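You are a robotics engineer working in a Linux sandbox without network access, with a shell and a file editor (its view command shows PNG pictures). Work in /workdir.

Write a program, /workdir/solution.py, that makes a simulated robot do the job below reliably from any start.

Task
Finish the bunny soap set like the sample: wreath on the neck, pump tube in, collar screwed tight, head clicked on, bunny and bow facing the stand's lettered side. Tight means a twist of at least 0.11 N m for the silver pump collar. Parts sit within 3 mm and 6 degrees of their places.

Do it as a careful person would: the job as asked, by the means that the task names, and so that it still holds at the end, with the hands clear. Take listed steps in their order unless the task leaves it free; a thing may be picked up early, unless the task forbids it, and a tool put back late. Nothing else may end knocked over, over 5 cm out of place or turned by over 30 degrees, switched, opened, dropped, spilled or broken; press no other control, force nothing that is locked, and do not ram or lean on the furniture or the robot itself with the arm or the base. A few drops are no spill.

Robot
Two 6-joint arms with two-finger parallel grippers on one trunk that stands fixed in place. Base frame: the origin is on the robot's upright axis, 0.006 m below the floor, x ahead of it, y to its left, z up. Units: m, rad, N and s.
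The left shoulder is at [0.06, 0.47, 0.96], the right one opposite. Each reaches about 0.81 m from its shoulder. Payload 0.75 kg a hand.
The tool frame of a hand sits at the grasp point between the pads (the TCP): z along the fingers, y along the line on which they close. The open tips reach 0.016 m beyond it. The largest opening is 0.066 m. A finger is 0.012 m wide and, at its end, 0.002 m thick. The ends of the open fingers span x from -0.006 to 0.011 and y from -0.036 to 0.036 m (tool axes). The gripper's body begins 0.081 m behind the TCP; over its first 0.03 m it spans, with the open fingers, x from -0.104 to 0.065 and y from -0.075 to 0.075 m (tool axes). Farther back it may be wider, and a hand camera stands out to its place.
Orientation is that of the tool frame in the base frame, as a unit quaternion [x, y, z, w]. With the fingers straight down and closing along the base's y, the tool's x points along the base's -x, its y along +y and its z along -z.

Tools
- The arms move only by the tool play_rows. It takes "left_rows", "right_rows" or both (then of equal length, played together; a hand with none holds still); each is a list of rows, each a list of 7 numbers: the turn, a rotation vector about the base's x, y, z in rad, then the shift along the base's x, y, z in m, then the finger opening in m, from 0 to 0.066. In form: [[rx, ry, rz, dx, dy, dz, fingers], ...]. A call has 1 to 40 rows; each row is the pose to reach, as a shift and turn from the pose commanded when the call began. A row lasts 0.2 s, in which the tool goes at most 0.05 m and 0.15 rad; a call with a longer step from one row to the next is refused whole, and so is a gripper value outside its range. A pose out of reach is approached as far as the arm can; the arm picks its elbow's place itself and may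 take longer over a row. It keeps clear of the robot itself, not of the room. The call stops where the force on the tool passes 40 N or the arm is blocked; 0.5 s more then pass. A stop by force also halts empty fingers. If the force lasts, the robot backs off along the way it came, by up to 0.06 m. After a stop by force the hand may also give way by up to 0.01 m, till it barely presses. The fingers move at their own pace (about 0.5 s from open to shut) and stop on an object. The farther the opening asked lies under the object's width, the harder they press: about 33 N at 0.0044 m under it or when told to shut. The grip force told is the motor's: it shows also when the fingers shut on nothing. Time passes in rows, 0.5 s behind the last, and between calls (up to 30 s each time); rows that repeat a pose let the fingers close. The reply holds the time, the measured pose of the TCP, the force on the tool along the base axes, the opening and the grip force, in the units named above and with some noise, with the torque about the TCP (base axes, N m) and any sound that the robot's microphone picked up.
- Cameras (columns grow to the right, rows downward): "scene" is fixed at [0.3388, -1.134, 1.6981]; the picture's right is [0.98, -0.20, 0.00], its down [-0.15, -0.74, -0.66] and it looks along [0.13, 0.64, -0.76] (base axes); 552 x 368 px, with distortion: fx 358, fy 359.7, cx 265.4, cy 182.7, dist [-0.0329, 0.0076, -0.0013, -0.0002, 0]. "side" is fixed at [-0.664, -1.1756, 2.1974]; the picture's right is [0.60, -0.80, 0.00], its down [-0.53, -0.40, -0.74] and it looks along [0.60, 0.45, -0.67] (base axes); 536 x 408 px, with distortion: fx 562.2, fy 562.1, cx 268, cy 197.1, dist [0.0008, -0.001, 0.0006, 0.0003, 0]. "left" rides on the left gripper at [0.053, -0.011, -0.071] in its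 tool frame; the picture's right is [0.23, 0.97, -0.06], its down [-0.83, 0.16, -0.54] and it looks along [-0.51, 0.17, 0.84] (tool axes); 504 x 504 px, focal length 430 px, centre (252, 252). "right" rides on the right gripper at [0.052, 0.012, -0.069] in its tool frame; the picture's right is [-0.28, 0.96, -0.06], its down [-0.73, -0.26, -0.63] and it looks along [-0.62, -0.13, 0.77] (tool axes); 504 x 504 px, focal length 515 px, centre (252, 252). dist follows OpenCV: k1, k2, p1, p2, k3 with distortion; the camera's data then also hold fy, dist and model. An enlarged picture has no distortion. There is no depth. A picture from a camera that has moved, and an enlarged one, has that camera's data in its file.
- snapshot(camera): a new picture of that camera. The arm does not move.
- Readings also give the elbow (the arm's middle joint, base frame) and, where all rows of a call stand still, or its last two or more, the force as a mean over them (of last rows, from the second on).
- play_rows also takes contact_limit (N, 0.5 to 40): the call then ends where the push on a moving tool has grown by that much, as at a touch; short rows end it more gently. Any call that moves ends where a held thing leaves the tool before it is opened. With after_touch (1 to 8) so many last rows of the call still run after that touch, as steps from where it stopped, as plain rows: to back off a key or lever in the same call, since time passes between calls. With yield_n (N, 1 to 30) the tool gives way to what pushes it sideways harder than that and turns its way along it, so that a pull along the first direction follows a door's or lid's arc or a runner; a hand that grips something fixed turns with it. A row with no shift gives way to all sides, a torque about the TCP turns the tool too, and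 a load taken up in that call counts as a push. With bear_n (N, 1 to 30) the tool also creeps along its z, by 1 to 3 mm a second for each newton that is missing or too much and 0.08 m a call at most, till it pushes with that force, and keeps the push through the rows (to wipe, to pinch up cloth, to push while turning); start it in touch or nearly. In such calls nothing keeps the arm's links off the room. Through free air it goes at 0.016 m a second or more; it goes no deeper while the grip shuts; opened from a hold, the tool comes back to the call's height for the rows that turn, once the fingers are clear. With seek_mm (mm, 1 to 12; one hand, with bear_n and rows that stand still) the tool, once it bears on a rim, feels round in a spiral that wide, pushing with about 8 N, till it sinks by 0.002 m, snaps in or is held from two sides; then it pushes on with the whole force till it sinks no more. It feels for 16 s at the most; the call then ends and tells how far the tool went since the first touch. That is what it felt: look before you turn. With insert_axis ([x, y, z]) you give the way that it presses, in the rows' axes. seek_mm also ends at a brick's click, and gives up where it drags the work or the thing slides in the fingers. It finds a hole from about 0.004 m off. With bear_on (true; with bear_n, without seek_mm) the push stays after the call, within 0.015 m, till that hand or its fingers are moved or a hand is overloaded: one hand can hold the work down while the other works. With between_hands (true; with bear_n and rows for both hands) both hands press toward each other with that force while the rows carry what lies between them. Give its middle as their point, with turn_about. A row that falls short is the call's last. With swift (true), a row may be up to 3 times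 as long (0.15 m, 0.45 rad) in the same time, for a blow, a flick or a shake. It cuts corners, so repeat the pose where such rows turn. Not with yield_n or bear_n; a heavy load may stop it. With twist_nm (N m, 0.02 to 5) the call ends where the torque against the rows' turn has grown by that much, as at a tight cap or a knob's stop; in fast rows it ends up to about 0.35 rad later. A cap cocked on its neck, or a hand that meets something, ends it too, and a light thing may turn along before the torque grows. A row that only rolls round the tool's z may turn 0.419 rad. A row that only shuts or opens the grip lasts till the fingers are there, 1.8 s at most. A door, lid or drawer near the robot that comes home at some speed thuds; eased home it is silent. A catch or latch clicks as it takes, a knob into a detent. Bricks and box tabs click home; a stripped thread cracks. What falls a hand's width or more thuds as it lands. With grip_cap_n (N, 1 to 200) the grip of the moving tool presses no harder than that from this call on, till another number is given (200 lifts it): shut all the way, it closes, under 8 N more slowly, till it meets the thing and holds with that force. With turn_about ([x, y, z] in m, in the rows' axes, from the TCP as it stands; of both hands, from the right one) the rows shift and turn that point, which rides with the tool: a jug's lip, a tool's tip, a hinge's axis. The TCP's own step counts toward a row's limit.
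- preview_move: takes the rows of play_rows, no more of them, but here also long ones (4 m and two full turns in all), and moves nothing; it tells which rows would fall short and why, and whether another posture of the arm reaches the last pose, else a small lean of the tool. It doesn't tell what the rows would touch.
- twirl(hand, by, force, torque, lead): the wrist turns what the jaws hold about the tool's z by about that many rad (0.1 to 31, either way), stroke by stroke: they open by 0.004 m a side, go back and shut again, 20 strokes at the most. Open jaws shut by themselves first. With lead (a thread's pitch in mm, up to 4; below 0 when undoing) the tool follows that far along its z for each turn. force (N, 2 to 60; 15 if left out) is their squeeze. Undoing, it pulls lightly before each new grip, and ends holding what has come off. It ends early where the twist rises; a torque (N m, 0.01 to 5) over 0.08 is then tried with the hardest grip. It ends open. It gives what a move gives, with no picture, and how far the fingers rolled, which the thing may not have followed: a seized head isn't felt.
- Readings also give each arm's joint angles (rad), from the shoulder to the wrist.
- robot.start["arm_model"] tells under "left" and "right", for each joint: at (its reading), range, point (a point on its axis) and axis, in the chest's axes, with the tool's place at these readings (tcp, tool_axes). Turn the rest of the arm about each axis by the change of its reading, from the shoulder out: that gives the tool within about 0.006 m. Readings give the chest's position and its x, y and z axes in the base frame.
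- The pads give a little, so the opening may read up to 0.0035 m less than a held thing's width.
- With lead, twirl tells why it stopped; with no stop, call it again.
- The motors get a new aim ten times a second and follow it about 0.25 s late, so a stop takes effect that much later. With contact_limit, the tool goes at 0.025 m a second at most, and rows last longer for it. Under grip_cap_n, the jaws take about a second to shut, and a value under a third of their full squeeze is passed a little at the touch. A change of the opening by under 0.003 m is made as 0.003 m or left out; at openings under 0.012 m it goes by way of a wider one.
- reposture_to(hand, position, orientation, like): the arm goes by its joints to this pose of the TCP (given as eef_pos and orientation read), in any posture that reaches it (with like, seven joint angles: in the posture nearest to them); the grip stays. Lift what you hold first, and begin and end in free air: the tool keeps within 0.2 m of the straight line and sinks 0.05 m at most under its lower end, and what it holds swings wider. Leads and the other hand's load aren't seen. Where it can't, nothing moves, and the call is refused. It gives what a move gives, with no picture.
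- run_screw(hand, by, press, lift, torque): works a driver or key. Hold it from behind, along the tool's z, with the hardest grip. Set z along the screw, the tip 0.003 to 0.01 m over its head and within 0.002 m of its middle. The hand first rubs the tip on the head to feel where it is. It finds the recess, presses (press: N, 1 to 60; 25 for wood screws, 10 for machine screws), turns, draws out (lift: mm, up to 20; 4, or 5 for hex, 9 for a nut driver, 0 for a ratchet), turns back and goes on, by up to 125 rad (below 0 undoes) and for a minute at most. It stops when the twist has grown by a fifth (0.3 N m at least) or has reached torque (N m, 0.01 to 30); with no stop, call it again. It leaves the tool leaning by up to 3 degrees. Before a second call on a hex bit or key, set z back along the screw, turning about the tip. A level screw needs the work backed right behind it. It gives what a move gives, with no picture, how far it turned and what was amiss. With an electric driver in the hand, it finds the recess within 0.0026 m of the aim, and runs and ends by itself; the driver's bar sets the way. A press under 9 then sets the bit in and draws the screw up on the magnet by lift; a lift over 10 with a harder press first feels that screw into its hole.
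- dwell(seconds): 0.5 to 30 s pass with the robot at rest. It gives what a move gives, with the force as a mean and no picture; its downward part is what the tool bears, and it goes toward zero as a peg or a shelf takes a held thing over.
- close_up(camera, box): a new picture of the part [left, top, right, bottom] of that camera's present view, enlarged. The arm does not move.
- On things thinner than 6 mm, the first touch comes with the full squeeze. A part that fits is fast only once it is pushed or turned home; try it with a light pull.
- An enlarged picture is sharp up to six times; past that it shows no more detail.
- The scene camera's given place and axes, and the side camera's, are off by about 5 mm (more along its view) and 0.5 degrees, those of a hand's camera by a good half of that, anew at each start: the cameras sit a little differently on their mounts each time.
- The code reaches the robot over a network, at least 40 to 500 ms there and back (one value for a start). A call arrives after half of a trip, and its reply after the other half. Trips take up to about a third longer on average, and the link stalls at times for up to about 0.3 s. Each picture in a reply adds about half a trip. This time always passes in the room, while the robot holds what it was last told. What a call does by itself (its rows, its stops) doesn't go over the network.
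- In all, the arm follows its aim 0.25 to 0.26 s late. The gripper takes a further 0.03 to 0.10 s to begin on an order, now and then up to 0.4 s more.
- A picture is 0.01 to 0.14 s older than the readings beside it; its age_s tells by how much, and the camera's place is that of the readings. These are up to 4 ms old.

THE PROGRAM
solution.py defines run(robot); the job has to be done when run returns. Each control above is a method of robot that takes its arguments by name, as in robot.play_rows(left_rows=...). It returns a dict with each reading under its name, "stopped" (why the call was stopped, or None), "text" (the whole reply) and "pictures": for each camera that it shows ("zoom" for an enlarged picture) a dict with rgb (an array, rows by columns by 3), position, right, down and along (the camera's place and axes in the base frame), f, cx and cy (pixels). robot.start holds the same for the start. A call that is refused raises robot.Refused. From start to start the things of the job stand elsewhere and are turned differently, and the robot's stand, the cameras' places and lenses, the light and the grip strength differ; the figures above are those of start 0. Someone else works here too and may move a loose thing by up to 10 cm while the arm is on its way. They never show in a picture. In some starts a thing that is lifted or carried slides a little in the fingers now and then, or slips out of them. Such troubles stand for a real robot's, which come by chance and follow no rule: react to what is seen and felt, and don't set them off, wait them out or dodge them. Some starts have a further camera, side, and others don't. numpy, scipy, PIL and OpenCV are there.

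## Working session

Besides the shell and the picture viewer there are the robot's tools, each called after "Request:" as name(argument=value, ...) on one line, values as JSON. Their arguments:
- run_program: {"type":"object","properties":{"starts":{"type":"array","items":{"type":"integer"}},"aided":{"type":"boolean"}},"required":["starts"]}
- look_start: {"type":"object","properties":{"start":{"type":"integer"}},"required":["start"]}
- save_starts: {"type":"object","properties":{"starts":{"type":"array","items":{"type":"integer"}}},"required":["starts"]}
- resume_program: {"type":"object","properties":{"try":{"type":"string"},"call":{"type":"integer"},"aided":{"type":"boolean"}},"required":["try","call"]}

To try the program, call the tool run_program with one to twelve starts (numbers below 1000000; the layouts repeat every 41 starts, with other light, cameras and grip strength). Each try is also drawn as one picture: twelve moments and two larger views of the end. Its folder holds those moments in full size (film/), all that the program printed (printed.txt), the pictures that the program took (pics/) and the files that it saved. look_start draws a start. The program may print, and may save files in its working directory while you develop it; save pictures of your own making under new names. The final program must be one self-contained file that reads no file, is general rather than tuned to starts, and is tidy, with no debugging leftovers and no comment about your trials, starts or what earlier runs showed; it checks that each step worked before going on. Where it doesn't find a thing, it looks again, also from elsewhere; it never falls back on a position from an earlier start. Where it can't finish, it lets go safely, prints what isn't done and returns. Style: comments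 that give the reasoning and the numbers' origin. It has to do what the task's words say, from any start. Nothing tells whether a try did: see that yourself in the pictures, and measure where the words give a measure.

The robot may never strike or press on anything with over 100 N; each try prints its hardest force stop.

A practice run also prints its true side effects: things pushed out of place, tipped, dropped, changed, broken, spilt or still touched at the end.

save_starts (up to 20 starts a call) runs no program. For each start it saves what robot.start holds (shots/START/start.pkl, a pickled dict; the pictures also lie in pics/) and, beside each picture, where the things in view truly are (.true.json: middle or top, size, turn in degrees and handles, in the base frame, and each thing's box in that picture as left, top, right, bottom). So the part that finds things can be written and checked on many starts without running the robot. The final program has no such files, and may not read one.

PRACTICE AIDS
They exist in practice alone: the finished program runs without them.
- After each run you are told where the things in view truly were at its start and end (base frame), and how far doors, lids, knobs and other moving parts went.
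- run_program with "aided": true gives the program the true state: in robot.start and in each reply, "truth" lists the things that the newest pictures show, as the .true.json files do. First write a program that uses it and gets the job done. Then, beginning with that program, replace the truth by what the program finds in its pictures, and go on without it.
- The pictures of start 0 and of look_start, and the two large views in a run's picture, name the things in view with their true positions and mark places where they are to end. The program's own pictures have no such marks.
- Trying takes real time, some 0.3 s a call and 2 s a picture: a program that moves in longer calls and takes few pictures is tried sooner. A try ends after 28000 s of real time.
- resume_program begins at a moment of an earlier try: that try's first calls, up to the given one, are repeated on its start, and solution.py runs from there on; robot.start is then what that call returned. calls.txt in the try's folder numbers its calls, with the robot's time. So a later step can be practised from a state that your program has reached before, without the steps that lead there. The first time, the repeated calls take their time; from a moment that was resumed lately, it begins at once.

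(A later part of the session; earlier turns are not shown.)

```bash
cd /workdir && cat src/i_job.py
```

```text
# ----------------------------------------------------------------------------------------------
# The job
# ----------------------------------------------------------------------------------------------

# Where the collar rests on the thread and the head on the stem, before they are made fast.
RESTS = {'collar': 119.3, 'head': 157.}
TURNS = {'wreath': ALL_ROUND, 'tube': ALL_ROUND, 'collar': ALL_ROUND, 'soap': (0, 12)}
THREAD = 3.  # nominal mm a turn
TIGHT = .26  # N m: the 0.11 asked for, and as much again and more for the friction in the reading


class Job:
    def __init__(self, robot):
        self.robot, self.belief = robot, Belief(robot.start)
        self.eyes = Eyes(robot, self.belief)
        self.arms = {side: Arm(robot, self.belief, side) for side in SIGN}
        self.planner = Planner(self.belief, self.eyes, self.arms)
        self.scout = Scout(self.belief, self.eyes, self.arms, self.planner)
        self.held = None  # the Move with which a hand holds its load
        self.worker = None  # the side that screws and clicks
        self.front_known = False  # the bottle's outline doesn't tell where the bunny is

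    # -- Taking a part from here to there --

    def seat(self, name):
        belief, (onto, (x, y, z)) = self.belief, SEATS[name]

        def at():
            place = np.array([x, y, RESTS.get(name, z)]) * belief.mm
            if name in ('bow', 'head'):  # these go over the tube, which has some play in the neck
                place[:2] = moved(belief.between(onto, 'tube'), UP * (place[2] - NECK_TOP * belief.mm))[:2]
            return belief.where(onto) @ pose(place)

        return Target(onto, at, TURNS.get(name, (0,)))

    def check(self, side, name, shift=.7):
        """Makes sure that a thing still stands where it did, give or take `shift` mm. Returns what
        was seen of it and of all that is on it."""
        family = self.belief.family(name)
        self.belief.loosen(name, spread(0, 1, shift, 0))
        for rider in family[1:]:
            self.belief.loosen(rider, spread(.2, 1, .25, .1))
        seen = self.eyes.look(side, *family)
        if not seen:
            raise Lost(name)
        return seen

    def check_load(self, arm):
        """Sees how a part lies in the fingers; if not as it did, it may have slid."""
        name = arm.load
        for sigma in (spread(1, 1, .3, .3), spread(5, 5, 3, 3)):
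            self.belief.loosen(name, sigma, arm.pose @ pose(TIPS))
            if self.eyes.look(arm.side, *self.belief.family(name)[::-1]):
                break
        if not self.holds(arm):
            raise Trouble(f'the {name} has slipped')

    def holds(self, arm):
        """The opening reads up to 3.5 mm under the width."""
        return -6 * MM < arm.posture.opening - self.planner.width(arm.load, self.held.heading) < 3 * MM

    def hover(self, arm, at, height, look, point=TIPS, within=.7 * MM):
        """Brings the tool exactly over at(), coming from above and looking on the way."""
        for extra in (7 * MM, 0):
            if arm.pose[2, 3] - at()[2, 3] > height + 2 * extra or not extra:
                arm.glide(raised(at(), height + extra))
        look()
        arm.trim(raised(at(), arm.pose[2, 3] - at()[2, 3]), point, within)

    def grasp(self, arm, name, move):
        belief, gate, force = self.belief, self.planner.gate(name), self.planner.grip(name).force

        def at():
            return belief.where(name) @ self.planner.grasp(name, move.heading, move.pitch)

        def look():
            if self.eyes.share(self.eyes.frame(arm.side, arm.opening), name) > .15:
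                self.check(arm.side, name)

        self.planner.failed.append((name, move))
        arm.fingers(self.planner.opening(name, move.heading))
        self.scout.go(arm, raised(at(), gate + .02))
        look()
        self.hover(arm, at, gate, look, within=(.5 if name == 'wreath' else .8) * MM)
        if arm.sink(at()) > 4 * MM:
            raise Trouble(f'the fingers did not get round the {name}')
        for cap in sorted({6, force}):  # a weak grip closes slowly, and doesn't jolt loose parts
            arm.fingers(0, grip_cap_n=cap)
        belief.hand_over(name, arm.side)
        belief.loosen(name, spread(1.5, 3, 1, .7), arm.pose @ pose(TIPS))
        self.held = move
        if not self.holds(arm):
            raise Trouble(f'the fingers missed the {name}')
        self.planner.failed.pop()

    def pick(self, arm, name, move):
        self.grasp(arm, name, move)
        arm.glide(raised(arm.pose, self.planner.lift(name)))
        self.check_load(arm)

    def place(self, arm, name, target, turn):
        belief, onto = self.belief, target.onto
        watcher = arm.side

        def at():
            return target.at() @ about_z(HEADINGS[turn]) @ belief.between(name, arm.side)

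        def fetch_watcher():
            return self.scout.view(target.at()[:3, 3] + UP * .02, belief.family(onto) + belief.family(name),
                                   55 * DEG, distance=.2)

        def look():
            nonlocal watcher
            self.check_load(arm)
            if onto and watcher == arm.side:
                try:
                    return self.check(watcher, onto)
                except Lost:  # the load may hide it
                    watcher = fetch_watcher()
            if onto:
                self.check(watcher, onto)
                self.eyes.look(watcher, name)

        self.scout.go(arm, raised(at(), self.planner.lift(name)))
        if onto and name == 'bottle':  # its belly hides its foot from the hand that carries it
            watcher = fetch_watcher()
        look()
        for height, within in GATES[name] if onto else [(7, 3)]:
            for _ in range(4):
                self.hover(arm, at, height * belief.mm, look, belief.between(arm.side, name)[:3, 3], within * MM)
                if arm.sink(raised(at(), max(height - 13, 0) * belief.mm)) < 3 * MM:
                    break
                arm.glide(raised(arm.pose, .02))
            else:
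                raise Trouble(f'the {name} does not go in')
        if arm.sink(at()) > 3 * MM:
            raise Trouble(f'the {name} sticks short of its place')
        return self.release(arm, onto)

    def release(self, arm, onto):
        """Lets go, and looks where the part has settled. True if it shows."""
        belief, name = self.belief, arm.load
        if onto:
            belief.loosen(onto, spread(0, 1, 1.5, 0))  # it gives way as a part goes in
            belief.hand_over(name, onto, spread(1.5, 2, 1, 1.5))
        else:
            belief.stand_on_table(name)
        opening, self.held = self.planner.opening(name, self.held.heading), None
        arm.fingers(opening)
        arm.glide(raised(arm.pose, self.planner.gate(name) + .012))
        return bool(set(belief.family(name)) & set(self.eyes.look(arm.side, *belief.family(onto or name))))

    def bring(self, name, target):
        """Takes a part to a target, by way of the table if need be. True if it is seen there."""
        for _ in range(3):
            move, stop = self.planner.choose(name, target, self.held)
            arm = self.arms[move.side]
            if not self.held:
                self.pick(arm, name, move)
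            seen = self.place(arm, name, stop, move.turn)
            if stop is target:
                return seen
        raise Trouble(f'the {name} does not get to its place')

    def error(self, name, fast=True):
        """How far a part is from its seat: mm, and degrees."""
        onto, (x, y, z) = SEATS[name]
        T = self.belief.between(onto, name)
        turn = wrap(yaw_of(T), 2 * np.pi / len(TURNS.get(name, (0,)))) * (TURNS.get(name) is not ALL_ROUND)
        place = np.array([x, y, z if fast else RESTS.get(name, z)]) * self.belief.mm
        return norm(T[:3, 3] - place) / MM, np.hypot(tilt_of(T), turn) / DEG

    def sits(self, name, fast=True):
        """Within the task's 3 mm and, less a degree that the bunny may be seen off by, its 6 degrees.
        A part that only rests where it is to be made fast has more leeway."""
        if self.belief.parent[name] != SEATS[name][0]:
            return False
        shift, turn = self.error(name, fast)
        return shift < 3 and turn < 5 if fast or name not in RESTS else shift < 3.5 and turn < 8

    def inspect(self, name, fast=True):
        """Looks at a part that has been put on, from one side after another. True once it is seen to sit."""
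        belief, onto, shown = self.belief, self.belief.parent[name], False
        for azimuth in (None, -np.pi / 2, np.pi / 2):
            side = self.scout.view(belief.where(name)[:3, 3] + UP * .01, belief.family(onto), 55 * DEG, azimuth)
            if not shown:
                belief.loosen(name, spread(2, 3, 1.5, 2))
            shown |= bool(set(belief.family(name)) & set(self.check(side, onto)))
            if shown and self.sits(name, fast):
                return True
        if not shown:
            raise Lost(name)
        return False

    def straighten(self, name):
        """Turns the bow or the head on the spot, if it faces more than 3 degrees off."""
        belief = self.belief

        def off():
            fronts = [belief.where(thing) for thing in ('bottle', belief.parent['bottle']) if thing]
            return np.mean([yaw_of(inv(belief.where(name)) @ T) for T in fronts])

        for _ in range(3):
            if abs(off()) < 3 * DEG:
                return
            move = self.planner.carry(name, 0, self.planner.costs(name, belief.where(name)), (0,))
            if move.cost == np.inf:
                return
            arm = self.arms[move.side]
            self.grasp(arm, name, move)
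            for _ in range(3):
                self.check_load(arm)
                if abs(off()) > DEG:
                    arm.glide(belief.where(name) @ about_z(off()) @ belief.between(name, arm.side))
            self.release(arm, 'bottle')
            self.inspect(name, fast=False)

    def put_on(self, name):
        if name not in TURNS:
            self.find_front()
        if not self.sits(name, fast=False):
            clearing = None if self.held else self.planner.clearing(name, self.seat(name))
            if clearing:
                self.bring(*clearing)
            seen = self.bring(name, self.seat(name))
            if not seen or not self.sits(name, fast=False):
                self.inspect(name, fast=False)
        if name in ('bow', 'head'):
            self.straighten(name)
        if not self.sits(name, fast=False):
            raise Trouble('the {} sits {:.1f} mm and {:.0f} degrees off'.format(name, *self.error(name, fast=False)))

    # -- The other steps --

    def make_room(self):
        """The hand nearer to the tube works from above; the bottle goes where the other can hold it."""
        tube = self.belief.where('tube')[:3, 3]
        self.worker = min(SIGN, key=lambda side: norm(tube - SHOULDER[side]))
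        place = self.planner.bench(self.worker)[0]
        if place is not None:
            self.bring('bottle', self.planner.on_table(place, turns=ALL_ROUND))

    def above(self, name, height, roll=0.):
        """The worker's tool on a part's axis, the fingers' ends at that height, the wrist rolled."""
        place = moved(self.belief.where(name), UP * height * self.belief.mm)
        return pose(place + UP * TIPS[2]) @ leaning(self.arms[self.worker].heading(place) - roll, 0)

    def hold_bottle(self, helper):
        belief, heading = self.belief, self.planner.bench(self.worker)[1]

        def at(back):
            return self.planner.side_hold(belief.where('bottle')[:3, 3], heading) @ pose(-UP * back)

        self.arms[self.worker].park()
        helper.fingers(WIDEST)
        helper.bend_wrist(-1)
        helper.travel(at(.07))
        for back in (.05, .03):
            self.check(helper.side, 'bottle')
            helper.glide(at(back))
        self.check(helper.side, 'bottle')
        for back in (.018, .008, 0, 0):
            helper.glide(at(back))
        helper.fingers(0, grip_cap_n=20)
        belief.loosen('bottle', spread(0, 2, 1.5, 0))
        if helper.posture.opening < 46 * belief.mm:  # the belly is 55 wide there
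            raise Trouble('the helping hand missed the bottle')

    def stroke(self, arm):
        """Turns the gripped collar as far as the wrist goes. True once it is tight."""
        def room():
            return HIGHEST[5] - SIGN[arm.side] * arm.q[5]

        arm.press(4)  # for the thread to catch
        arm.roll(.04, .02)
        idle = min(arm.posture.torque[2], .1)
        while room() > .4:
            # Slow rows, because the stop comes a quarter of a second late and the seat is hard.
            if arm.roll(min(room() - .3, 2.7), .07, THREAD * self.belief.mm, twist_nm=.1)['stopped']:
                twists = []
                for _ in range(14):
                    arm.roll(.015)
                    twists.append(arm.posture.torque[2] - idle)
                    if np.mean(twists[-2:]) > TIGHT:
                        arm.roll(-.035)  # lets the wrist's spring unwind
                        return True
        return False

    def screw(self):
        belief, arm, helper = self.belief, self.arms[self.worker], self.arms[OTHER[self.worker]]
        self.hold_bottle(helper)

        def at():
            return self.above('collar', GRIPS['collar'].tips, -2.75)

        arm.fingers(self.planner.opening('collar') + 2 * LEEWAY)
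        arm.travel(raised(at(), .055))
        self.check(arm.side, 'bottle')
        for _ in range(5):
            self.hover(arm, at, .012, lambda: self.check(arm.side, 'bottle'), UP * TIPS[2], .5 * MM)
            arm.sink(at())
            free = arm.bias
            arm.fingers(0, grip_cap_n=HARD)
            tight = self.stroke(arm)
            arm.send([arm.q], arm.bias if tight else free)
            arm.fingers(self.planner.opening('collar') + 2 * LEEWAY)
            arm.glide(raised(arm.pose, .055 if tight else .022))
            belief.loosen('collar', spread(1, 0, .5, 3))
            belief.loosen('tube', spread(1, 0, .7, .3))
            belief.loosen('wreath', spread(0, 5, .3, 0))
            self.check(arm.side, 'bottle', 1.5)
            if tight:
                break
            arm.roll(SIGN[arm.side] * (arm.solve(at()) - arm.q)[5])
        self.let_go(helper)
        self.check(arm.side, 'bottle', 1.5)
        if not tight or self.error('collar')[0] > 2.5:
            raise Trouble('the collar does not run down its thread')
        self.planner.handle = 'collar'

    def find_bunny(self, azimuths):
        """Looks at the belly toward one azimuth after another until the bunny shows."""
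        belief = self.belief
        for azimuth in azimuths:
            side = self.scout.view((belief.where('bottle') @ belief.up(85))[:3, 3], belief.family('bottle'),
                                   60 * DEG, azimuth)
            self.check(side, 'bottle')
            angle = self.eyes.bunny(self.eyes.close_up(side, 'bottle'))
            if angle is not None:
                belief.turn_axes('bottle', angle, staying=('wreath', 'tube', 'collar'))
                return True
        return False

    def find_front(self):
        belief = self.belief
        if self.front_known:
            return
        if not self.find_bunny(np.array([0, -75, 75, -150, 150]) * DEG):
            if not self.held and belief.parent['bow'] is None:
                T = belief.where('bottle')
                self.bring('bottle', self.planner.on_table(T[:3, 3], yaw_of(T), range(9, 16)))  # about face
            raise Trouble('the bunny does not show')
        self.find_bunny([yaw_of(belief.where('bottle')) + np.pi / 2])  # once more, face to face
        self.front_known = True

    def click(self):
        """Presses the head home with the shut fingers' ends: held by its sides, it would slide."""
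        belief, arm = self.belief, self.arms[self.worker]

        def at():
            return self.above('head', 17.7) @ pose(-TIPS * [1, 0, 0])

        self.scout.go(arm, raised(at(), .025))
        self.check(arm.side, 'bottle')
        arm.fingers(.006)
        self.hover(arm, at, .006, lambda: self.check(arm.side, 'bottle'))
        arm.sink(at())
        free, top = arm.bias, at()
        for _ in range(16):
            if arm.press(2.5, top).get('heard') or arm.posture.force[2] > 33:
                break
        sunk = top[2, 3] - arm.pose[2, 3]
        arm.send([arm.q] * 2, free)
        arm.glide(raised(arm.pose, .025))
        belief.put('head', 'bottle', lambda: raised(belief.between('bottle', 'head'), -sunk))
        self.inspect('head')
        if self.error('head')[0] > 2.5:
            raise Trouble('the head has not clicked on')
        self.planner.handle = 'head'

    def look_over(self):
        """Loose parts may have shifted while the bottle was carried."""
        for name in ('bottle', 'soap'):
            self.inspect(name)
            self.put_on(name)
        self.inspect('bow')
        self.straighten('bow')
        wrong = [name for name in SEATS if not (self.sits(name) or self.inspect(name))]
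        if wrong:
            raise Trouble('out of place: ' + ', '.join(wrong))

    # -- When something goes wrong --

    def let_go(self, arm):
        """The helping hand opens and draws back the way it came."""
        arm.fingers(WIDEST)
        arm.glide(arm.pose @ pose(-UP * .07))

    def withdraw(self, arm):
        """Out from between the things: straight up, as far as the arm goes."""
        if arm.bent < 0:
            return self.let_go(arm)
        if not arm.load and arm.opening == 0:
            arm.fingers(arm.posture.opening + 3 * LEEWAY)
        for height in np.arange(self.belief.table + .3 - arm.pose[2, 3], .01, -.02):
            if arm.reaches(raised(arm.pose, height), .1) is not None:
                return arm.glide(raised(arm.pose, height), step=.015)

    def recover(self, trouble):
        """Gets the hands clear, and marks what has to be looked for."""
        belief, lost = self.belief, {trouble.name} if isinstance(trouble, Lost) else set()
        if 'tube' in lost and belief.parent['tube'] is None:
            lost.add('holder')
        for arm in self.arms.values():
            if arm.load and not self.holds(arm):
                lost.add(arm.load)
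                belief.stand_on_table(arm.load)
                self.held = None
        for way in (self.withdraw, Arm.park):
            for arm in sorted(self.arms.values(), key=lambda arm: -arm.pose[2, 3]):
                self.try_to(f'{arm.side} hand clear', lambda: way(arm))
        for name in lost:
            self.scout.lose(name)
        self.front_known &= 'bottle' not in lost

    def set_down(self):
        """Puts what a hand still holds on the freest place of the table that it can reach."""
        name = self.arms[self.held.side].load
        places, room = self.planner.spots(name)
        for place in places[np.argsort(-room)[::15]]:
            if self.held:
                self.try_to(f'{name} set down', lambda: self.bring(name, self.planner.on_table(place, turns=ALL_ROUND)))

    def try_to(self, title, action):
        """Returns the trouble, if there was any."""
        try:
            action()
        except (Trouble, self.robot.Refused) as trouble:
            print(f'{title}: {trouble}')
            return trouble.with_traceback(None)  # which would keep its pictures alive

    def attempt(self, title, step):
        for _ in range(5):
            trouble = self.try_to(title, self.scout.find) or self.try_to(title, step)
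            if not trouble:
                return True
            self.recover(trouble)
        return False

    def steps(self):
        return [
            ('wreath on the neck', lambda: self.put_on('wreath')),
            ('bottle within both hands\' reach', self.make_room),
            ('pump tube in', lambda: self.put_on('tube')),
            ('collar on', lambda: self.put_on('collar')),
            ('collar screwed tight', self.screw),
            ('bow on', lambda: self.put_on('bow')),
            ('head on', lambda: self.put_on('head')),
            ('head clicked', self.click),
            ('soap on the stand', lambda: self.put_on('soap')),
            ('bottle on the stand', lambda: self.put_on('bottle')),
            ('all parts in their places', self.look_over),
        ]

    def run(self):
        steps = self.steps()
        while steps and self.attempt(*steps[0]):
            steps.pop(0)
        if self.held:
            self.set_down()
        self.recover(None)
        print('Not done: ' + ', '.join(title for title, _ in steps) if steps else 'The soap set is finished.')


def run(robot):
    Job(robot).run()
```

```bash
cd /workdir && cat src/g_plan.py src/h_scout.py
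```

```text
# ----------------------------------------------------------------------------------------------
# Choosing grasps, places and viewpoints
# ----------------------------------------------------------------------------------------------

HEADINGS = np.arange(24) * 15 * DEG
PITCHES = np.arange(-4, 6) * 12 * DEG  # the hand leans toward its camera (+) or away from it
ALL_ROUND = range(24)

# Height of the fingers' ends and of what they pass on the way down (nominal mm), squeeze (N), and the
# width between the pads for each of the HEADINGS at which loops and spout are out of the way.
Grip = namedtuple('Grip', 'tips top force widths')
GRIPS = {
    'wreath': Grip(1, 12, 8, dict.fromkeys(ALL_ROUND, 58.4)),
    'tube': Grip(5, 37, 12, dict.fromkeys(ALL_ROUND, 14.8)),
    'collar': Grip(5, 16, 15, dict.fromkeys(ALL_ROUND, 33.3)),
    'bow': Grip(2, 14, 8, {6: 23, 18: 23, 0: 29.3, 12: 29.3}),
    'head': Grip(5, 18, 15, dict.fromkeys((23, 0, 1, 11, 12, 13), 22)),
    'soap': Grip(10, 20, 6, {0: 35.4, 12: 35.4, 6: 50, 18: 50}),
    'bottle': Grip(116.5, NECK_TOP, 30, dict.fromkeys(ALL_ROUND, 25.2)),
}
HARD = 200  # the grip_cap_n that lifts the cap
STOPOVER = 3  # the cost of setting a part down on its way
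LEEWAY = 3.5 * MM  # between an open finger and the part

# Heights over its place (nominal mm) at which a part is about to meet a rim, 5 mm before it does,
# and how well it has to be centred there (mm).
GATES = {'wreath': [(27, .4)], 'tube': [(122, 1.5), (36, .5)], 'collar': [(49, 1.5), (13, .4)],
         'bow': [(38, 1.5), (16, .4)], 'head': [(11, .3)], 'soap': [(12, .4)], 'bottle': [(11, .4)]}

# Where a part is to go: on what, at which pose (a function, as the belief keeps improving), and
# by which of the HEADINGS it may be turned from that.
Target = namedtuple('Target', 'onto at turns')
Move = namedtuple('Move', 'cost side heading pitch turn')


def leaning(heading, pitch):
    return about_z(heading) @ about_y(-pitch) @ DOWN


class Planner:
    """Rates the ways to do a step. A cost of 1 is about as bad as a hand that leans by 30 degrees."""

    def __init__(self, belief, eyes, arms):
        self.belief, self.eyes, self.arms = belief, eyes, arms
        self.failed = []  # (part, Move) that did not work out
        self.handle = 'bottle'  # the topmost part that is fast on the bottle

    def grip(self, name):
        if name != 'bottle' or self.handle == 'bottle':
            return GRIPS[name]
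        grip, height = GRIPS[self.handle], SEATS[self.handle][1][2]
        return grip._replace(tips=grip.tips + height, top=max(grip.top + height, 163), force=HARD)

    def width(self, name, heading):
        return self.grip(name).widths[heading] * self.belief.mm

    def opening(self, name, heading=0):
        return min(self.width(name, heading) + 2 * LEEWAY, WIDEST)

    def lift(self, name):
        return max(GATES[name][0][0] * self.belief.mm + .01, self.gate(name) + .02)

    def gate(self, name):
        """How far over their grasp the fingers are 5 mm clear of the part."""
        return (self.grip(name).top - self.grip(name).tips) * self.belief.mm + 5 * MM

    def grasp(self, name, heading, pitch):
        """The tool's pose in the part's axes: the middle of the pads' ends on the part's axis."""
        G = leaning(HEADINGS[heading], PITCHES[pitch]) @ pose(-np.array([3.2, 0, 14]) * MM)
        lowest = moved(G, np.array(finger(1, 0, 16)) * MM)[:, 2].min()
        middle = -3.1 if name == 'bow' and heading in (0, 12) else 0  # between ring and knot
        return pose(np.array([0, middle, self.grip(name).tips]) * self.belief.mm - UP * lowest) @ G

    def side_hold(self, place, heading):
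        """Round the belly. Any lower, and the camera would sweep the table; any higher or steeper,
        and the bracket would be in the way of the hand that screws."""
        return pose(place) @ self.belief.up(76) @ leaning(heading, 80 * DEG) @ pose(-np.array([3.2, 0, 12]) * MM)

    def strain(self, obstacles, poses, points, bent=1):
        """The cost of working between these poses: of little room, and of joints near their ends."""
        qs = [self.arms[obstacles.side].reaches(T, bent=bent) for T in poses]
        if any(q is None for q in qs) or np.ptp(qs, axis=0).max() > 1.5:
            return np.inf
        gaps = np.min([obstacles.gaps(T, q, points) for T, q in zip(poses, qs)], 0)
        angles = np.array(qs) * [1, 1, 1, 1, bent, 1]
        near_end = np.maximum(1 - np.minimum(angles - LOWEST, HIGHEST - angles).min(0) / .25, 0)
        near_end[2] += max(1.05 - angles[:, 2].min(), 0) * 2  # a nearly straight elbow moves in jerks
        return np.sum(8 * np.exp(-gaps / (4 * MM))) + np.sum(near_end ** 2) if gaps.min() > -MM else np.inf

    def costs(self, name, T, turns=(0,)):
        """Of each turn, arm, heading and pitch, with the part at the pose T and turned so."""
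        costs, known = np.full((len(turns), 2, len(HEADINGS), len(PITCHES)), np.inf), {}
        for k, side in enumerate(SIGN):
            obstacles = Obstacles(self.belief, side, self.belief.family(name), alone=True)
            for (n, turn), (heading, width) in itertools.product(enumerate(turns), self.grip(name).widths.items()):
                alike = side, (turn + heading) % len(HEADINGS), width
                if alike not in known:
                    points = hand_points(self.opening(name, heading))
                    tools = [T @ about_z(HEADINGS[turn]) @ self.grasp(name, heading, pitch)
                             for pitch in range(len(PITCHES))]
                    known[alike] = [self.strain(obstacles, [A, raised(A, self.lift(name))], points) for A in tools]
                costs[n, k, heading] = known[alike]
        return costs

    def blindness(self, name):
        """The cost, by arm and pitch, of what lies under the fingers being out of the picture."""
        under = UP * (self.gate(name) + (.003 if name == 'bottle' else .012))
        points = TIPS + np.array([under @ about_y(-pitch)[:3, :3] for pitch in PITCHES])
        pixels = [self.eyes.frame(side, 0).pixels(moved(inv(self.belief.mount(side)), points)) for side in SIGN]
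        return np.maximum(20 - np.min(pixels, -1), 0) / 30

    def carry(self, name, here, there, turns):
        """The best Move from the costs where the part is to the costs of the turns where it goes."""
        widths = np.array([self.grip(name).widths.get(heading, np.inf) for heading in ALL_ROUND])
        own = (PITCHES / (30 * DEG)) ** 2 + 2 * (widths > widths.min())[:, None]
        if name == 'bow':  # leaning toward the front, the fingers would crush the loops
            own[np.outer(np.sin(HEADINGS), PITCHES) > .01] = np.inf
        total = here + own + self.blindness(name)[:, None] + there
        for move in [move for part, move in self.failed if part == name]:
            total[:, list(SIGN).index(move.side), move.heading, move.pitch] += 3
        turn, side, heading, pitch = np.unravel_index(total.argmin(), total.shape)
        return Move(total.min(), list(SIGN)[side], heading, pitch, turns[turn])

    def on_table(self, place, yaw=0., turns=(0,)):
        return Target(None, lambda: pose((*place[:2], self.belief.table), (0, 0, yaw)), turns)

    def spots(self, name):
        """Free places on the table for a part, and the room that it has at each."""
        belief = self.belief
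        grid = np.mgrid[.2:.6:.01, -.4:.4:.01].reshape(2, -1).T
        places = np.c_[grid, np.full(len(grid), belief.table)]
        places = places[outside(ConvexHull(belief.ground), places) < -.01]
        obstacles = Obstacles(belief, 'left', belief.family(name))
        room = np.min([obstacles.distances(places + UP * height).min(0) for height in (.003, .04)], 0)
        room -= BULK[name][name == 'bottle'][3] * belief.mm
        return places[room > .005], room[room > .005]

    def choose(self, name, target, held=None):
        """The next Move toward a target, and where it ends: at the target, or on the table for the
        other hand or another grasp to take over. `held` is the Move with which a hand holds it."""
        belief = self.belief
        if held:
            here = np.full((2, len(HEADINGS), len(PITCHES)), np.inf)
            here[list(SIGN).index(held.side), held.heading, held.pitch] = 0
        else:
            here = self.costs(name, belief.where(name))[0]
        there = self.costs(name, target.at(), target.turns)
        move = self.carry(name, here, there, target.turns)
        best = move.cost, move, target
        if move.cost > here.min() + there.min() + STOPOVER and name != 'tube':  # the tube doesn't stand by itself
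            best = min([best, *self.stopovers(name, here, there, target.turns)], key=lambda option: option[0])
        if best[0] == np.inf:
            raise NoWay(f'no way to take the {name} to its place')
        return best[1:]

    def stopovers(self, name, here, there, turns):
        """The likeliest places for setting a part down on its way, as (cost, first Move, Target)."""
        belief = self.belief
        places, room = self.spots(name)
        sides = [list(SIGN)[costs.min((1, 2)).argmin()] for costs in (here, there.min(0))]
        far = [np.maximum(norm((places - SHOULDER[side])[:, :2], axis=1) - .53, 0) for side in sides]
        promise = sum(far) / .04 + 4 * np.exp(-room / .012) + norm(places - belief.where(name)[:3, 3], axis=1)
        obstacles = Obstacles(belief, 'left', belief.family(name))
        for _ in range(8):
            if not np.isfinite(promise).any():
                return
            place = places[promise.argmin()]
            promise[norm(places - place, axis=1) < .025] = np.inf
            spot = self.costs(name, pose(place), ALL_ROUND)
            for turn in ALL_ROUND:
                target = self.on_table(place, turns=(turn,))
                gap = obstacles.distances(moved(pose(place, UP * HEADINGS[turn]), bulk_points(name) * belief.mm)).min()
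                first = self.carry(name, here, spot[[turn]], target.turns)
                second = self.carry(name, spot[turn], there, turns)
                if gap > 4 * MM:
                    yield STOPOVER + first.cost + second.cost + 8 * np.exp(-gap / (4 * MM)), first, target

    def cost(self, name, target):
        try:
            return self.choose(name, target)[0].cost
        except NoWay:
            return np.inf

    def clearing(self, name, target):
        """If the hands can hardly get at a part: the neighbour that should make way, and a Target for
        it. The bottle can't be carried between bow and head: the loops cover the collar."""
        belief, place = self.belief, self.belief.where(name)[:3, 3]

        def cost_with(other, T):
            state = belief.save()
            belief.put(other, None, lambda: T)
            cost = self.cost(name, target)
            belief.restore(state)
            return cost + STOPOVER

        if self.costs(name, belief.where(name)).min() < STOPOVER:
            return None
        now = self.cost(name, target)
        loose = [other for other in GRIPS if belief.parent[other] is None and other not in (name, 'tube')
                 and (other, name) != ('bottle', 'head')]
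        for other in sorted(loose, key=lambda other: norm(belief.where(other)[:3, 3] - place))[:3]:
            if cost_with(other, pose(UP * 2)) < now:
                places, room = self.spots(other)
                promise = np.minimum(room, .03) + .2 * np.minimum(norm(places - place, axis=1), .15)
                for spot in places[np.argsort(-promise)[:80:10]]:
                    aside = self.on_table(spot, yaw_of(belief.where(other)))
                    if cost_with(other, aside.at()) + self.cost(other, aside) < now:
                        return other, aside
        return None

    def bench(self, side):
        """Where the bottle should stand for this hand to work on it from straight above while the
        other holds it, and from which heading that one comes. The place is None if it can stay."""
        belief = self.belief
        ignore = belief.family('bottle') + ['tube', 'collar']  # these will be on the bottle by then
        above, beside = (Obstacles(belief, s, ignore, alone=True) for s in (side, OTHER[side]))
        points = hand_points(WIDEST)

        def rated(place):
            tools = [pose(place) @ leaning(self.arms[side].heading(place) + turn, 0) for turn in (-2.4, -.8, .8, 2.4)]
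            cost = max(self.strain(above, [belief.up(z) @ T for z in (136, 205)], points) for T in tools)
            headings = self.arms[OTHER[side]].heading(place) + np.arange(-5, 6) * .14
            if cost == np.inf:
                return cost, None
            holds = [self.side_hold(place, heading) for heading in headings]
            costs = [self.strain(beside, [T @ pose(-UP * back) for back in (0, .035, .07)], points, -1) for T in holds]
            costs += abs(headings - headings.mean())
            return cost + costs.min(), headings[costs.argmin()]

        best = (*rated(belief.where('bottle')[:3, 3]), None)
        if best[0] > 4 and belief.parent['tube'] != 'bottle':
            for place, room in zip(*self.spots('bottle')):
                extra = 4 + 8 * np.exp(-room / (5 * MM))
                if extra < best[0]:
                    cost, heading = rated(place)
                    best = min(best, (cost + extra, heading, place), key=lambda option: option[0])
        if best[0] == np.inf:
            raise NoWay('no place where both hands can get at the bottle')
        return best[2], best[1]

    def viewpoints(self, point, ignore, slant, azimuth=None, distance=.17):
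        """(Arm, pose) from which a free hand's camera sees a point between its open fingers, the
        best first: looking `slant` away from straight down and, if given, toward `azimuth`."""
        options = []
        for arm in [arm for arm in self.arms.values() if not arm.load]:
            eye = self.belief.mount(arm.side)[:3, 3]
            ray = unit(TIPS - eye)
            obstacles = Obstacles(self.belief, arm.side, alone=not self.arms[OTHER[arm.side]].load)
            for heading, pitch, farther in itertools.product(HEADINGS, PITCHES, (1, 1.4, 2)):
                T = pose(point) @ leaning(heading, pitch) @ pose(-eye - ray * distance * farther)
                q, along = arm.reaches(T, bent=1), T[:3, :3] @ ray
                if q is not None:
                    toward = np.arctan2(along[1], along[0]) if azimuth is None else azimuth
                    cost = 4 * norm(along - leaning(toward, slant)[:3, 2]) + farther + .15 * norm(q - arm.q)
                    options.append((cost, arm, obstacles, T, q, moved(T, eye)))
        things, points = Obstacles(self.belief, 'left', ignore), hand_points(WIDEST)
        for _, arm, obstacles, T, q, eye in sorted(options, key=lambda option: option[0]):
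            sight = np.linspace(point, eye, 25)
            if (things.distances(sight[4:]).min() > .012 and obstacles.other.query(sight)[0].min() > .035
                    and obstacles.gaps(T, q, points).min() > .025 and moved(T, TIPS)[2] > self.belief.table + .04):
                yield arm, T


# ----------------------------------------------------------------------------------------------
# Finding things
# ----------------------------------------------------------------------------------------------

# In the order of the search (what is found hides and excludes its look-alikes): the mm to a pixel
# at which a thing is sought; the yaws to try, so close that its rim stays within a pixel; and the
# agreement that it needs, between what the thing itself gives and what the craft supplies do.
Search = namedtuple('Search', 'step yaws sure')
SEARCH = {
    'sample': Search(2.8, np.arange(0, 360, 6), .55),
    'stand': Search(2.5, np.arange(0, 360, 5), .64),
    'bottle': Search(2, [0], .55),
    'holder': Search(2, np.arange(0, 90, 7.5), .58),
    'tube': Search(1.2, [0], .4),
    'wreath': Search(1.2, np.arange(0, 40, 5), .55),
    'soap': Search(1.7, np.arange(0, 180, 15), .65),
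    'bow': Search(1.2, np.arange(0, 360, 10), .6),
    'collar': Search(1.2, [0], .57),
    'head': Search(1.2, np.arange(0, 360, 7.5), .6),
}
RAISED = {'tube': HOLDER_TOP}  # it hangs by its flange
WORK_AREA = np.mgrid[.22:.61:.06, -.42:.49:.06].reshape(2, -1).T  # tiles of table that the arms reach
# What to look at (x, y), how far from straight down and toward which azimuth. The first four views
# cover the work area; the others look behind the tall things.
STATIONS = [((.4, -.22), 25, 0), ((.4, -.04), 25, 10), ((.4, .1), 25, -10), ((.4, .28), 25, 0),
            ((.46, .18), 15, -90), ((.36, .05), 30, -80), ((.46, -.12), 15, 90), ((.42, .08), 35, 80),
            ((.32, -.2), 10, 0), ((.32, .28), 10, 0), ((.42, .3), 15, 90), ((.42, -.3), 15, -90)]


class Scout:
    """Moves the hand cameras about and finds things on the table."""

    def __init__(self, belief, eyes, arms, planner):
        self.belief, self.eyes, self.arms, self.planner = belief, eyes, arms, planner
        self.missing = set(SEARCH)
        self.hints = []  # places to look at first
        self.seen = {side: set() for side in SIGN}  # by each hand's camera

    def go(self, arm, T):
        """The other hand makes way first, unless it is at work."""
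        other = self.arms[OTHER[arm.side]]
        if not other.load:
            other.park()
        arm.bend_wrist(1)
        arm.travel(T)

    def view(self, point, ignore, slant, azimuth=None, distance=.17):
        """Brings a camera to where it sees a point well. Returns its side."""
        for arm, T in itertools.islice(self.planner.viewpoints(point, ignore, slant, azimuth, distance), 0, 25, 5):
            try:
                self.go(arm, T)
            except NoWay:
                continue
            if arm.opening < WIDEST:
                arm.fingers(WIDEST)
            return arm.side
        raise NoWay('no camera gets a view')

    def find_fingers(self, arm):
        """Nearly shut, the fingers can't be mistaken; wide apart, they tell their distance best, but
        their cut-outs may pass for their rims. So they open by steps, each leaving less doubt (mm)."""
        state = self.belief.save()
        scores = []
        for opening, doubt in ((.012, 3), (.03, 1), (.048, .4), (WIDEST, 0)):
            arm.fingers(opening)
            scores.append(self.eyes.measure_fingers(self.eyes.take(arm.side)))
            self.belief.loosen(arm.side + ' mount', spread(0, 0, doubt / 3, doubt))
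        if np.count_nonzero(scores) < 3:
            self.belief.restore(state)
        else:
            self.seen[arm.side].add('fingers')

    def scan(self, picture, name):
        """Lays a thing's outline on every place of the table in view: (agreement, pose) of the best
        place for each tile and yaw."""
        belief, step = self.belief, SEARCH[name].step
        yaws = max((SEARCH[part].yaws for part in belief.family(name)), key=len)
        shape = self.eyes.shape(name, whole=True)
        to_camera = inv(belief.camera(picture.posture))
        obstacles = Obstacles(belief, 'left', belief.family(name))
        offsets = np.mgrid[-30:30:step, -30:30:step, :1].reshape(3, -1).T * MM
        found, outlines = [], {}
        for x, y in WORK_AREA:
            middle = np.array([x, y, belief.table + RAISED.get(name, 0) * belief.mm])
            places = middle + offsets
            if name == 'tube':
                places = places[norm((places - belief.where('holder')[:3, 3])[:, :2], axis=1) < .05]
            else:
                places = places[obstacles.distances(places + UP * .002).min(0) > .005]
            places = places[picture.shows(picture.pixels(moved(to_camera, places + UP * shape.top / 2 * belief.mm)))]
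            if not len(places):
                continue
            reduced = picture.reduced(moved(to_camera, middle)[2] / picture.f / (step * MM))
            for yaw in yaws:
                sighting = Sighting(shape, to_camera @ pose(middle, UP * yaw * DEG), belief.mm)
                aspect = tuple(np.round(unit(inv(sighting.T)[:3, 3]) * 6))  # the same rim shows within 10 degrees
                if aspect not in outlines:
                    outline = sighting.outline(200 if name in ('sample', 'tube') else 90)
                    outlines[aspect] = [column[outline[0][:, 2] >= 0] for column in outline]
                points, _, weights = outlines[aspect]
                scores = reduced.agreements(moved(sighting.T, points * belief.mm), (places - middle) @ to_camera[:3, :3].T,
                                            sighting.project(reduced, outlines[aspect])[1], weights)
                found.append((scores.max(), pose(places[scores.argmax()], UP * yaw * DEG)))
        return found

    def confirm(self, picture, name):
        """Measures a thing if it shows beyond doubt, and returns the agreement. A short piece of
        outline fits nearly anywhere, so it counts for less. With each part that rides on the thing,
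        the whole lines up a little less well, and has fewer look-alikes."""
        state = self.belief.save()
        score = self.eyes.measure(picture, name, whole=True) * min(self.eyes.share(picture, name) / .8, 1)
        if score < SEARCH[name].sure - .03 * len(self.belief.riders(name)):
            self.belief.restore(state)
            return 0
        return score

    def note(self, picture, name):
        if self.confirm(picture, name):
            self.seen[picture.posture.side].add(name)

    def suppose(self, name, T, picture):
        """Puts a thing where a picture suggests: on that line of sight, wherever the camera truly is."""
        belief, middle = self.belief, SHAPES[name].middle * [1, 1, name != 'tube']
        ray = moved(inv(belief.camera(picture.posture)) @ T, middle * belief.mm)

        def at():
            camera = belief.camera(picture.posture)
            along, height = camera[:3, :3] @ ray, belief.table + (RAISED.get(name, 0) + middle[2]) * belief.mm
            return pose(camera[:3, 3] + along * (height - camera[2, 3]) / along[2], T[:3, :3]) @ pose(-middle * belief.mm)

        belief.put(name, None, at, spread(3, 5, 4, 3) if name == 'tube' else spread(0, 5, 4, 0))  # the tube may lean

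    def trial(self, name, T, picture):
        state = self.belief.save()
        self.suppose(name, T, picture)
        score = self.confirm(picture, name)
        self.belief.restore(state)
        return score

    def seek(self, name, pictures, scans):
        """Tries the best places of a scan in earnest. True if the thing is at one of them."""
        belief = self.belief
        places = [(T, picture) for picture in scans
                  for _, T in sorted(self.scan(picture, name), key=lambda found: -found[0])[:5]]
        scores = [self.trial(name, *place) for place in places]
        if not any(scores):
            return False
        T, best = places[np.argmax(scores)]
        if name == 'stand':  # only its recesses tell one end from the other
            T = max(T, T @ about_z(np.pi), key=lambda S: self.trial(name, S, best))
        self.suppose(name, T, best)
        for picture in sorted(pictures, key=lambda picture: picture is not best):
            self.note(picture, name)
        belief.ground = np.vstack([belief.ground, moved(belief.where(name), bulk_points(name) * belief.mm)[:, :2]])
        return True

    def lose(self, name):
        """Till it is found, the arms keep clear of where it was."""
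        self.missing.add(name)
        self.hints.append(moved(self.belief.where(name), self.eyes.shape(name, whole=True).middle * self.belief.mm))

    def tour(self):
        """Brings a camera to one place after another, and yields its side."""
        for place, slant, azimuth in STATIONS:
            hinted = True
            while hinted:
                hinted = bool(self.hints)
                try:
                    if hinted:
                        yield self.view(self.hints.pop(), list(SEARCH), 20 * DEG, distance=.35)
                    else:
                        yield self.view(np.r_[place, self.belief.table], list(SEARCH), slant * DEG, azimuth * DEG, .42)
                except NoWay:
                    continue

    def find(self):
        """Looks about till all things are found, and each camera has seen its fingers and a thing
        that the other has seen: that ties the arms' errors together. At first nothing is decided on
        fewer than the four views that cover the work area, so that each thing can outdo its look-alikes."""
        belief, tour, pictures, fresh = self.belief, self.tour(), [], []
        while self.missing or not self.seen['left'] & self.seen['right'] > {'fingers'}:
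            side = next(tour, None)
            if side is None:
                raise Trouble('not found: ' + ', '.join(self.missing or ['how the cameras sit']))
            if 'fingers' not in self.seen[side]:
                self.find_fingers(self.arms[side])
            picture = self.eyes.mosaic(side)
            for name in [name for name in SEARCH if name not in self.missing]:
                self.note(picture, name)
            pictures = pictures[-4:] + [picture]
            fresh.append(picture)
            if len(pictures) < 4 and 'sample' in self.missing:
                continue
            for name in [name for name in SEARCH if name in self.missing]:
                if self.seek(name, pictures, fresh):
                    self.missing.remove(name)
                    if name == 'holder':
                        self.hints.append((belief.where(name) @ belief.up(HOLDER_TOP))[:3, 3])
            fresh = []
        self.hints = []
```

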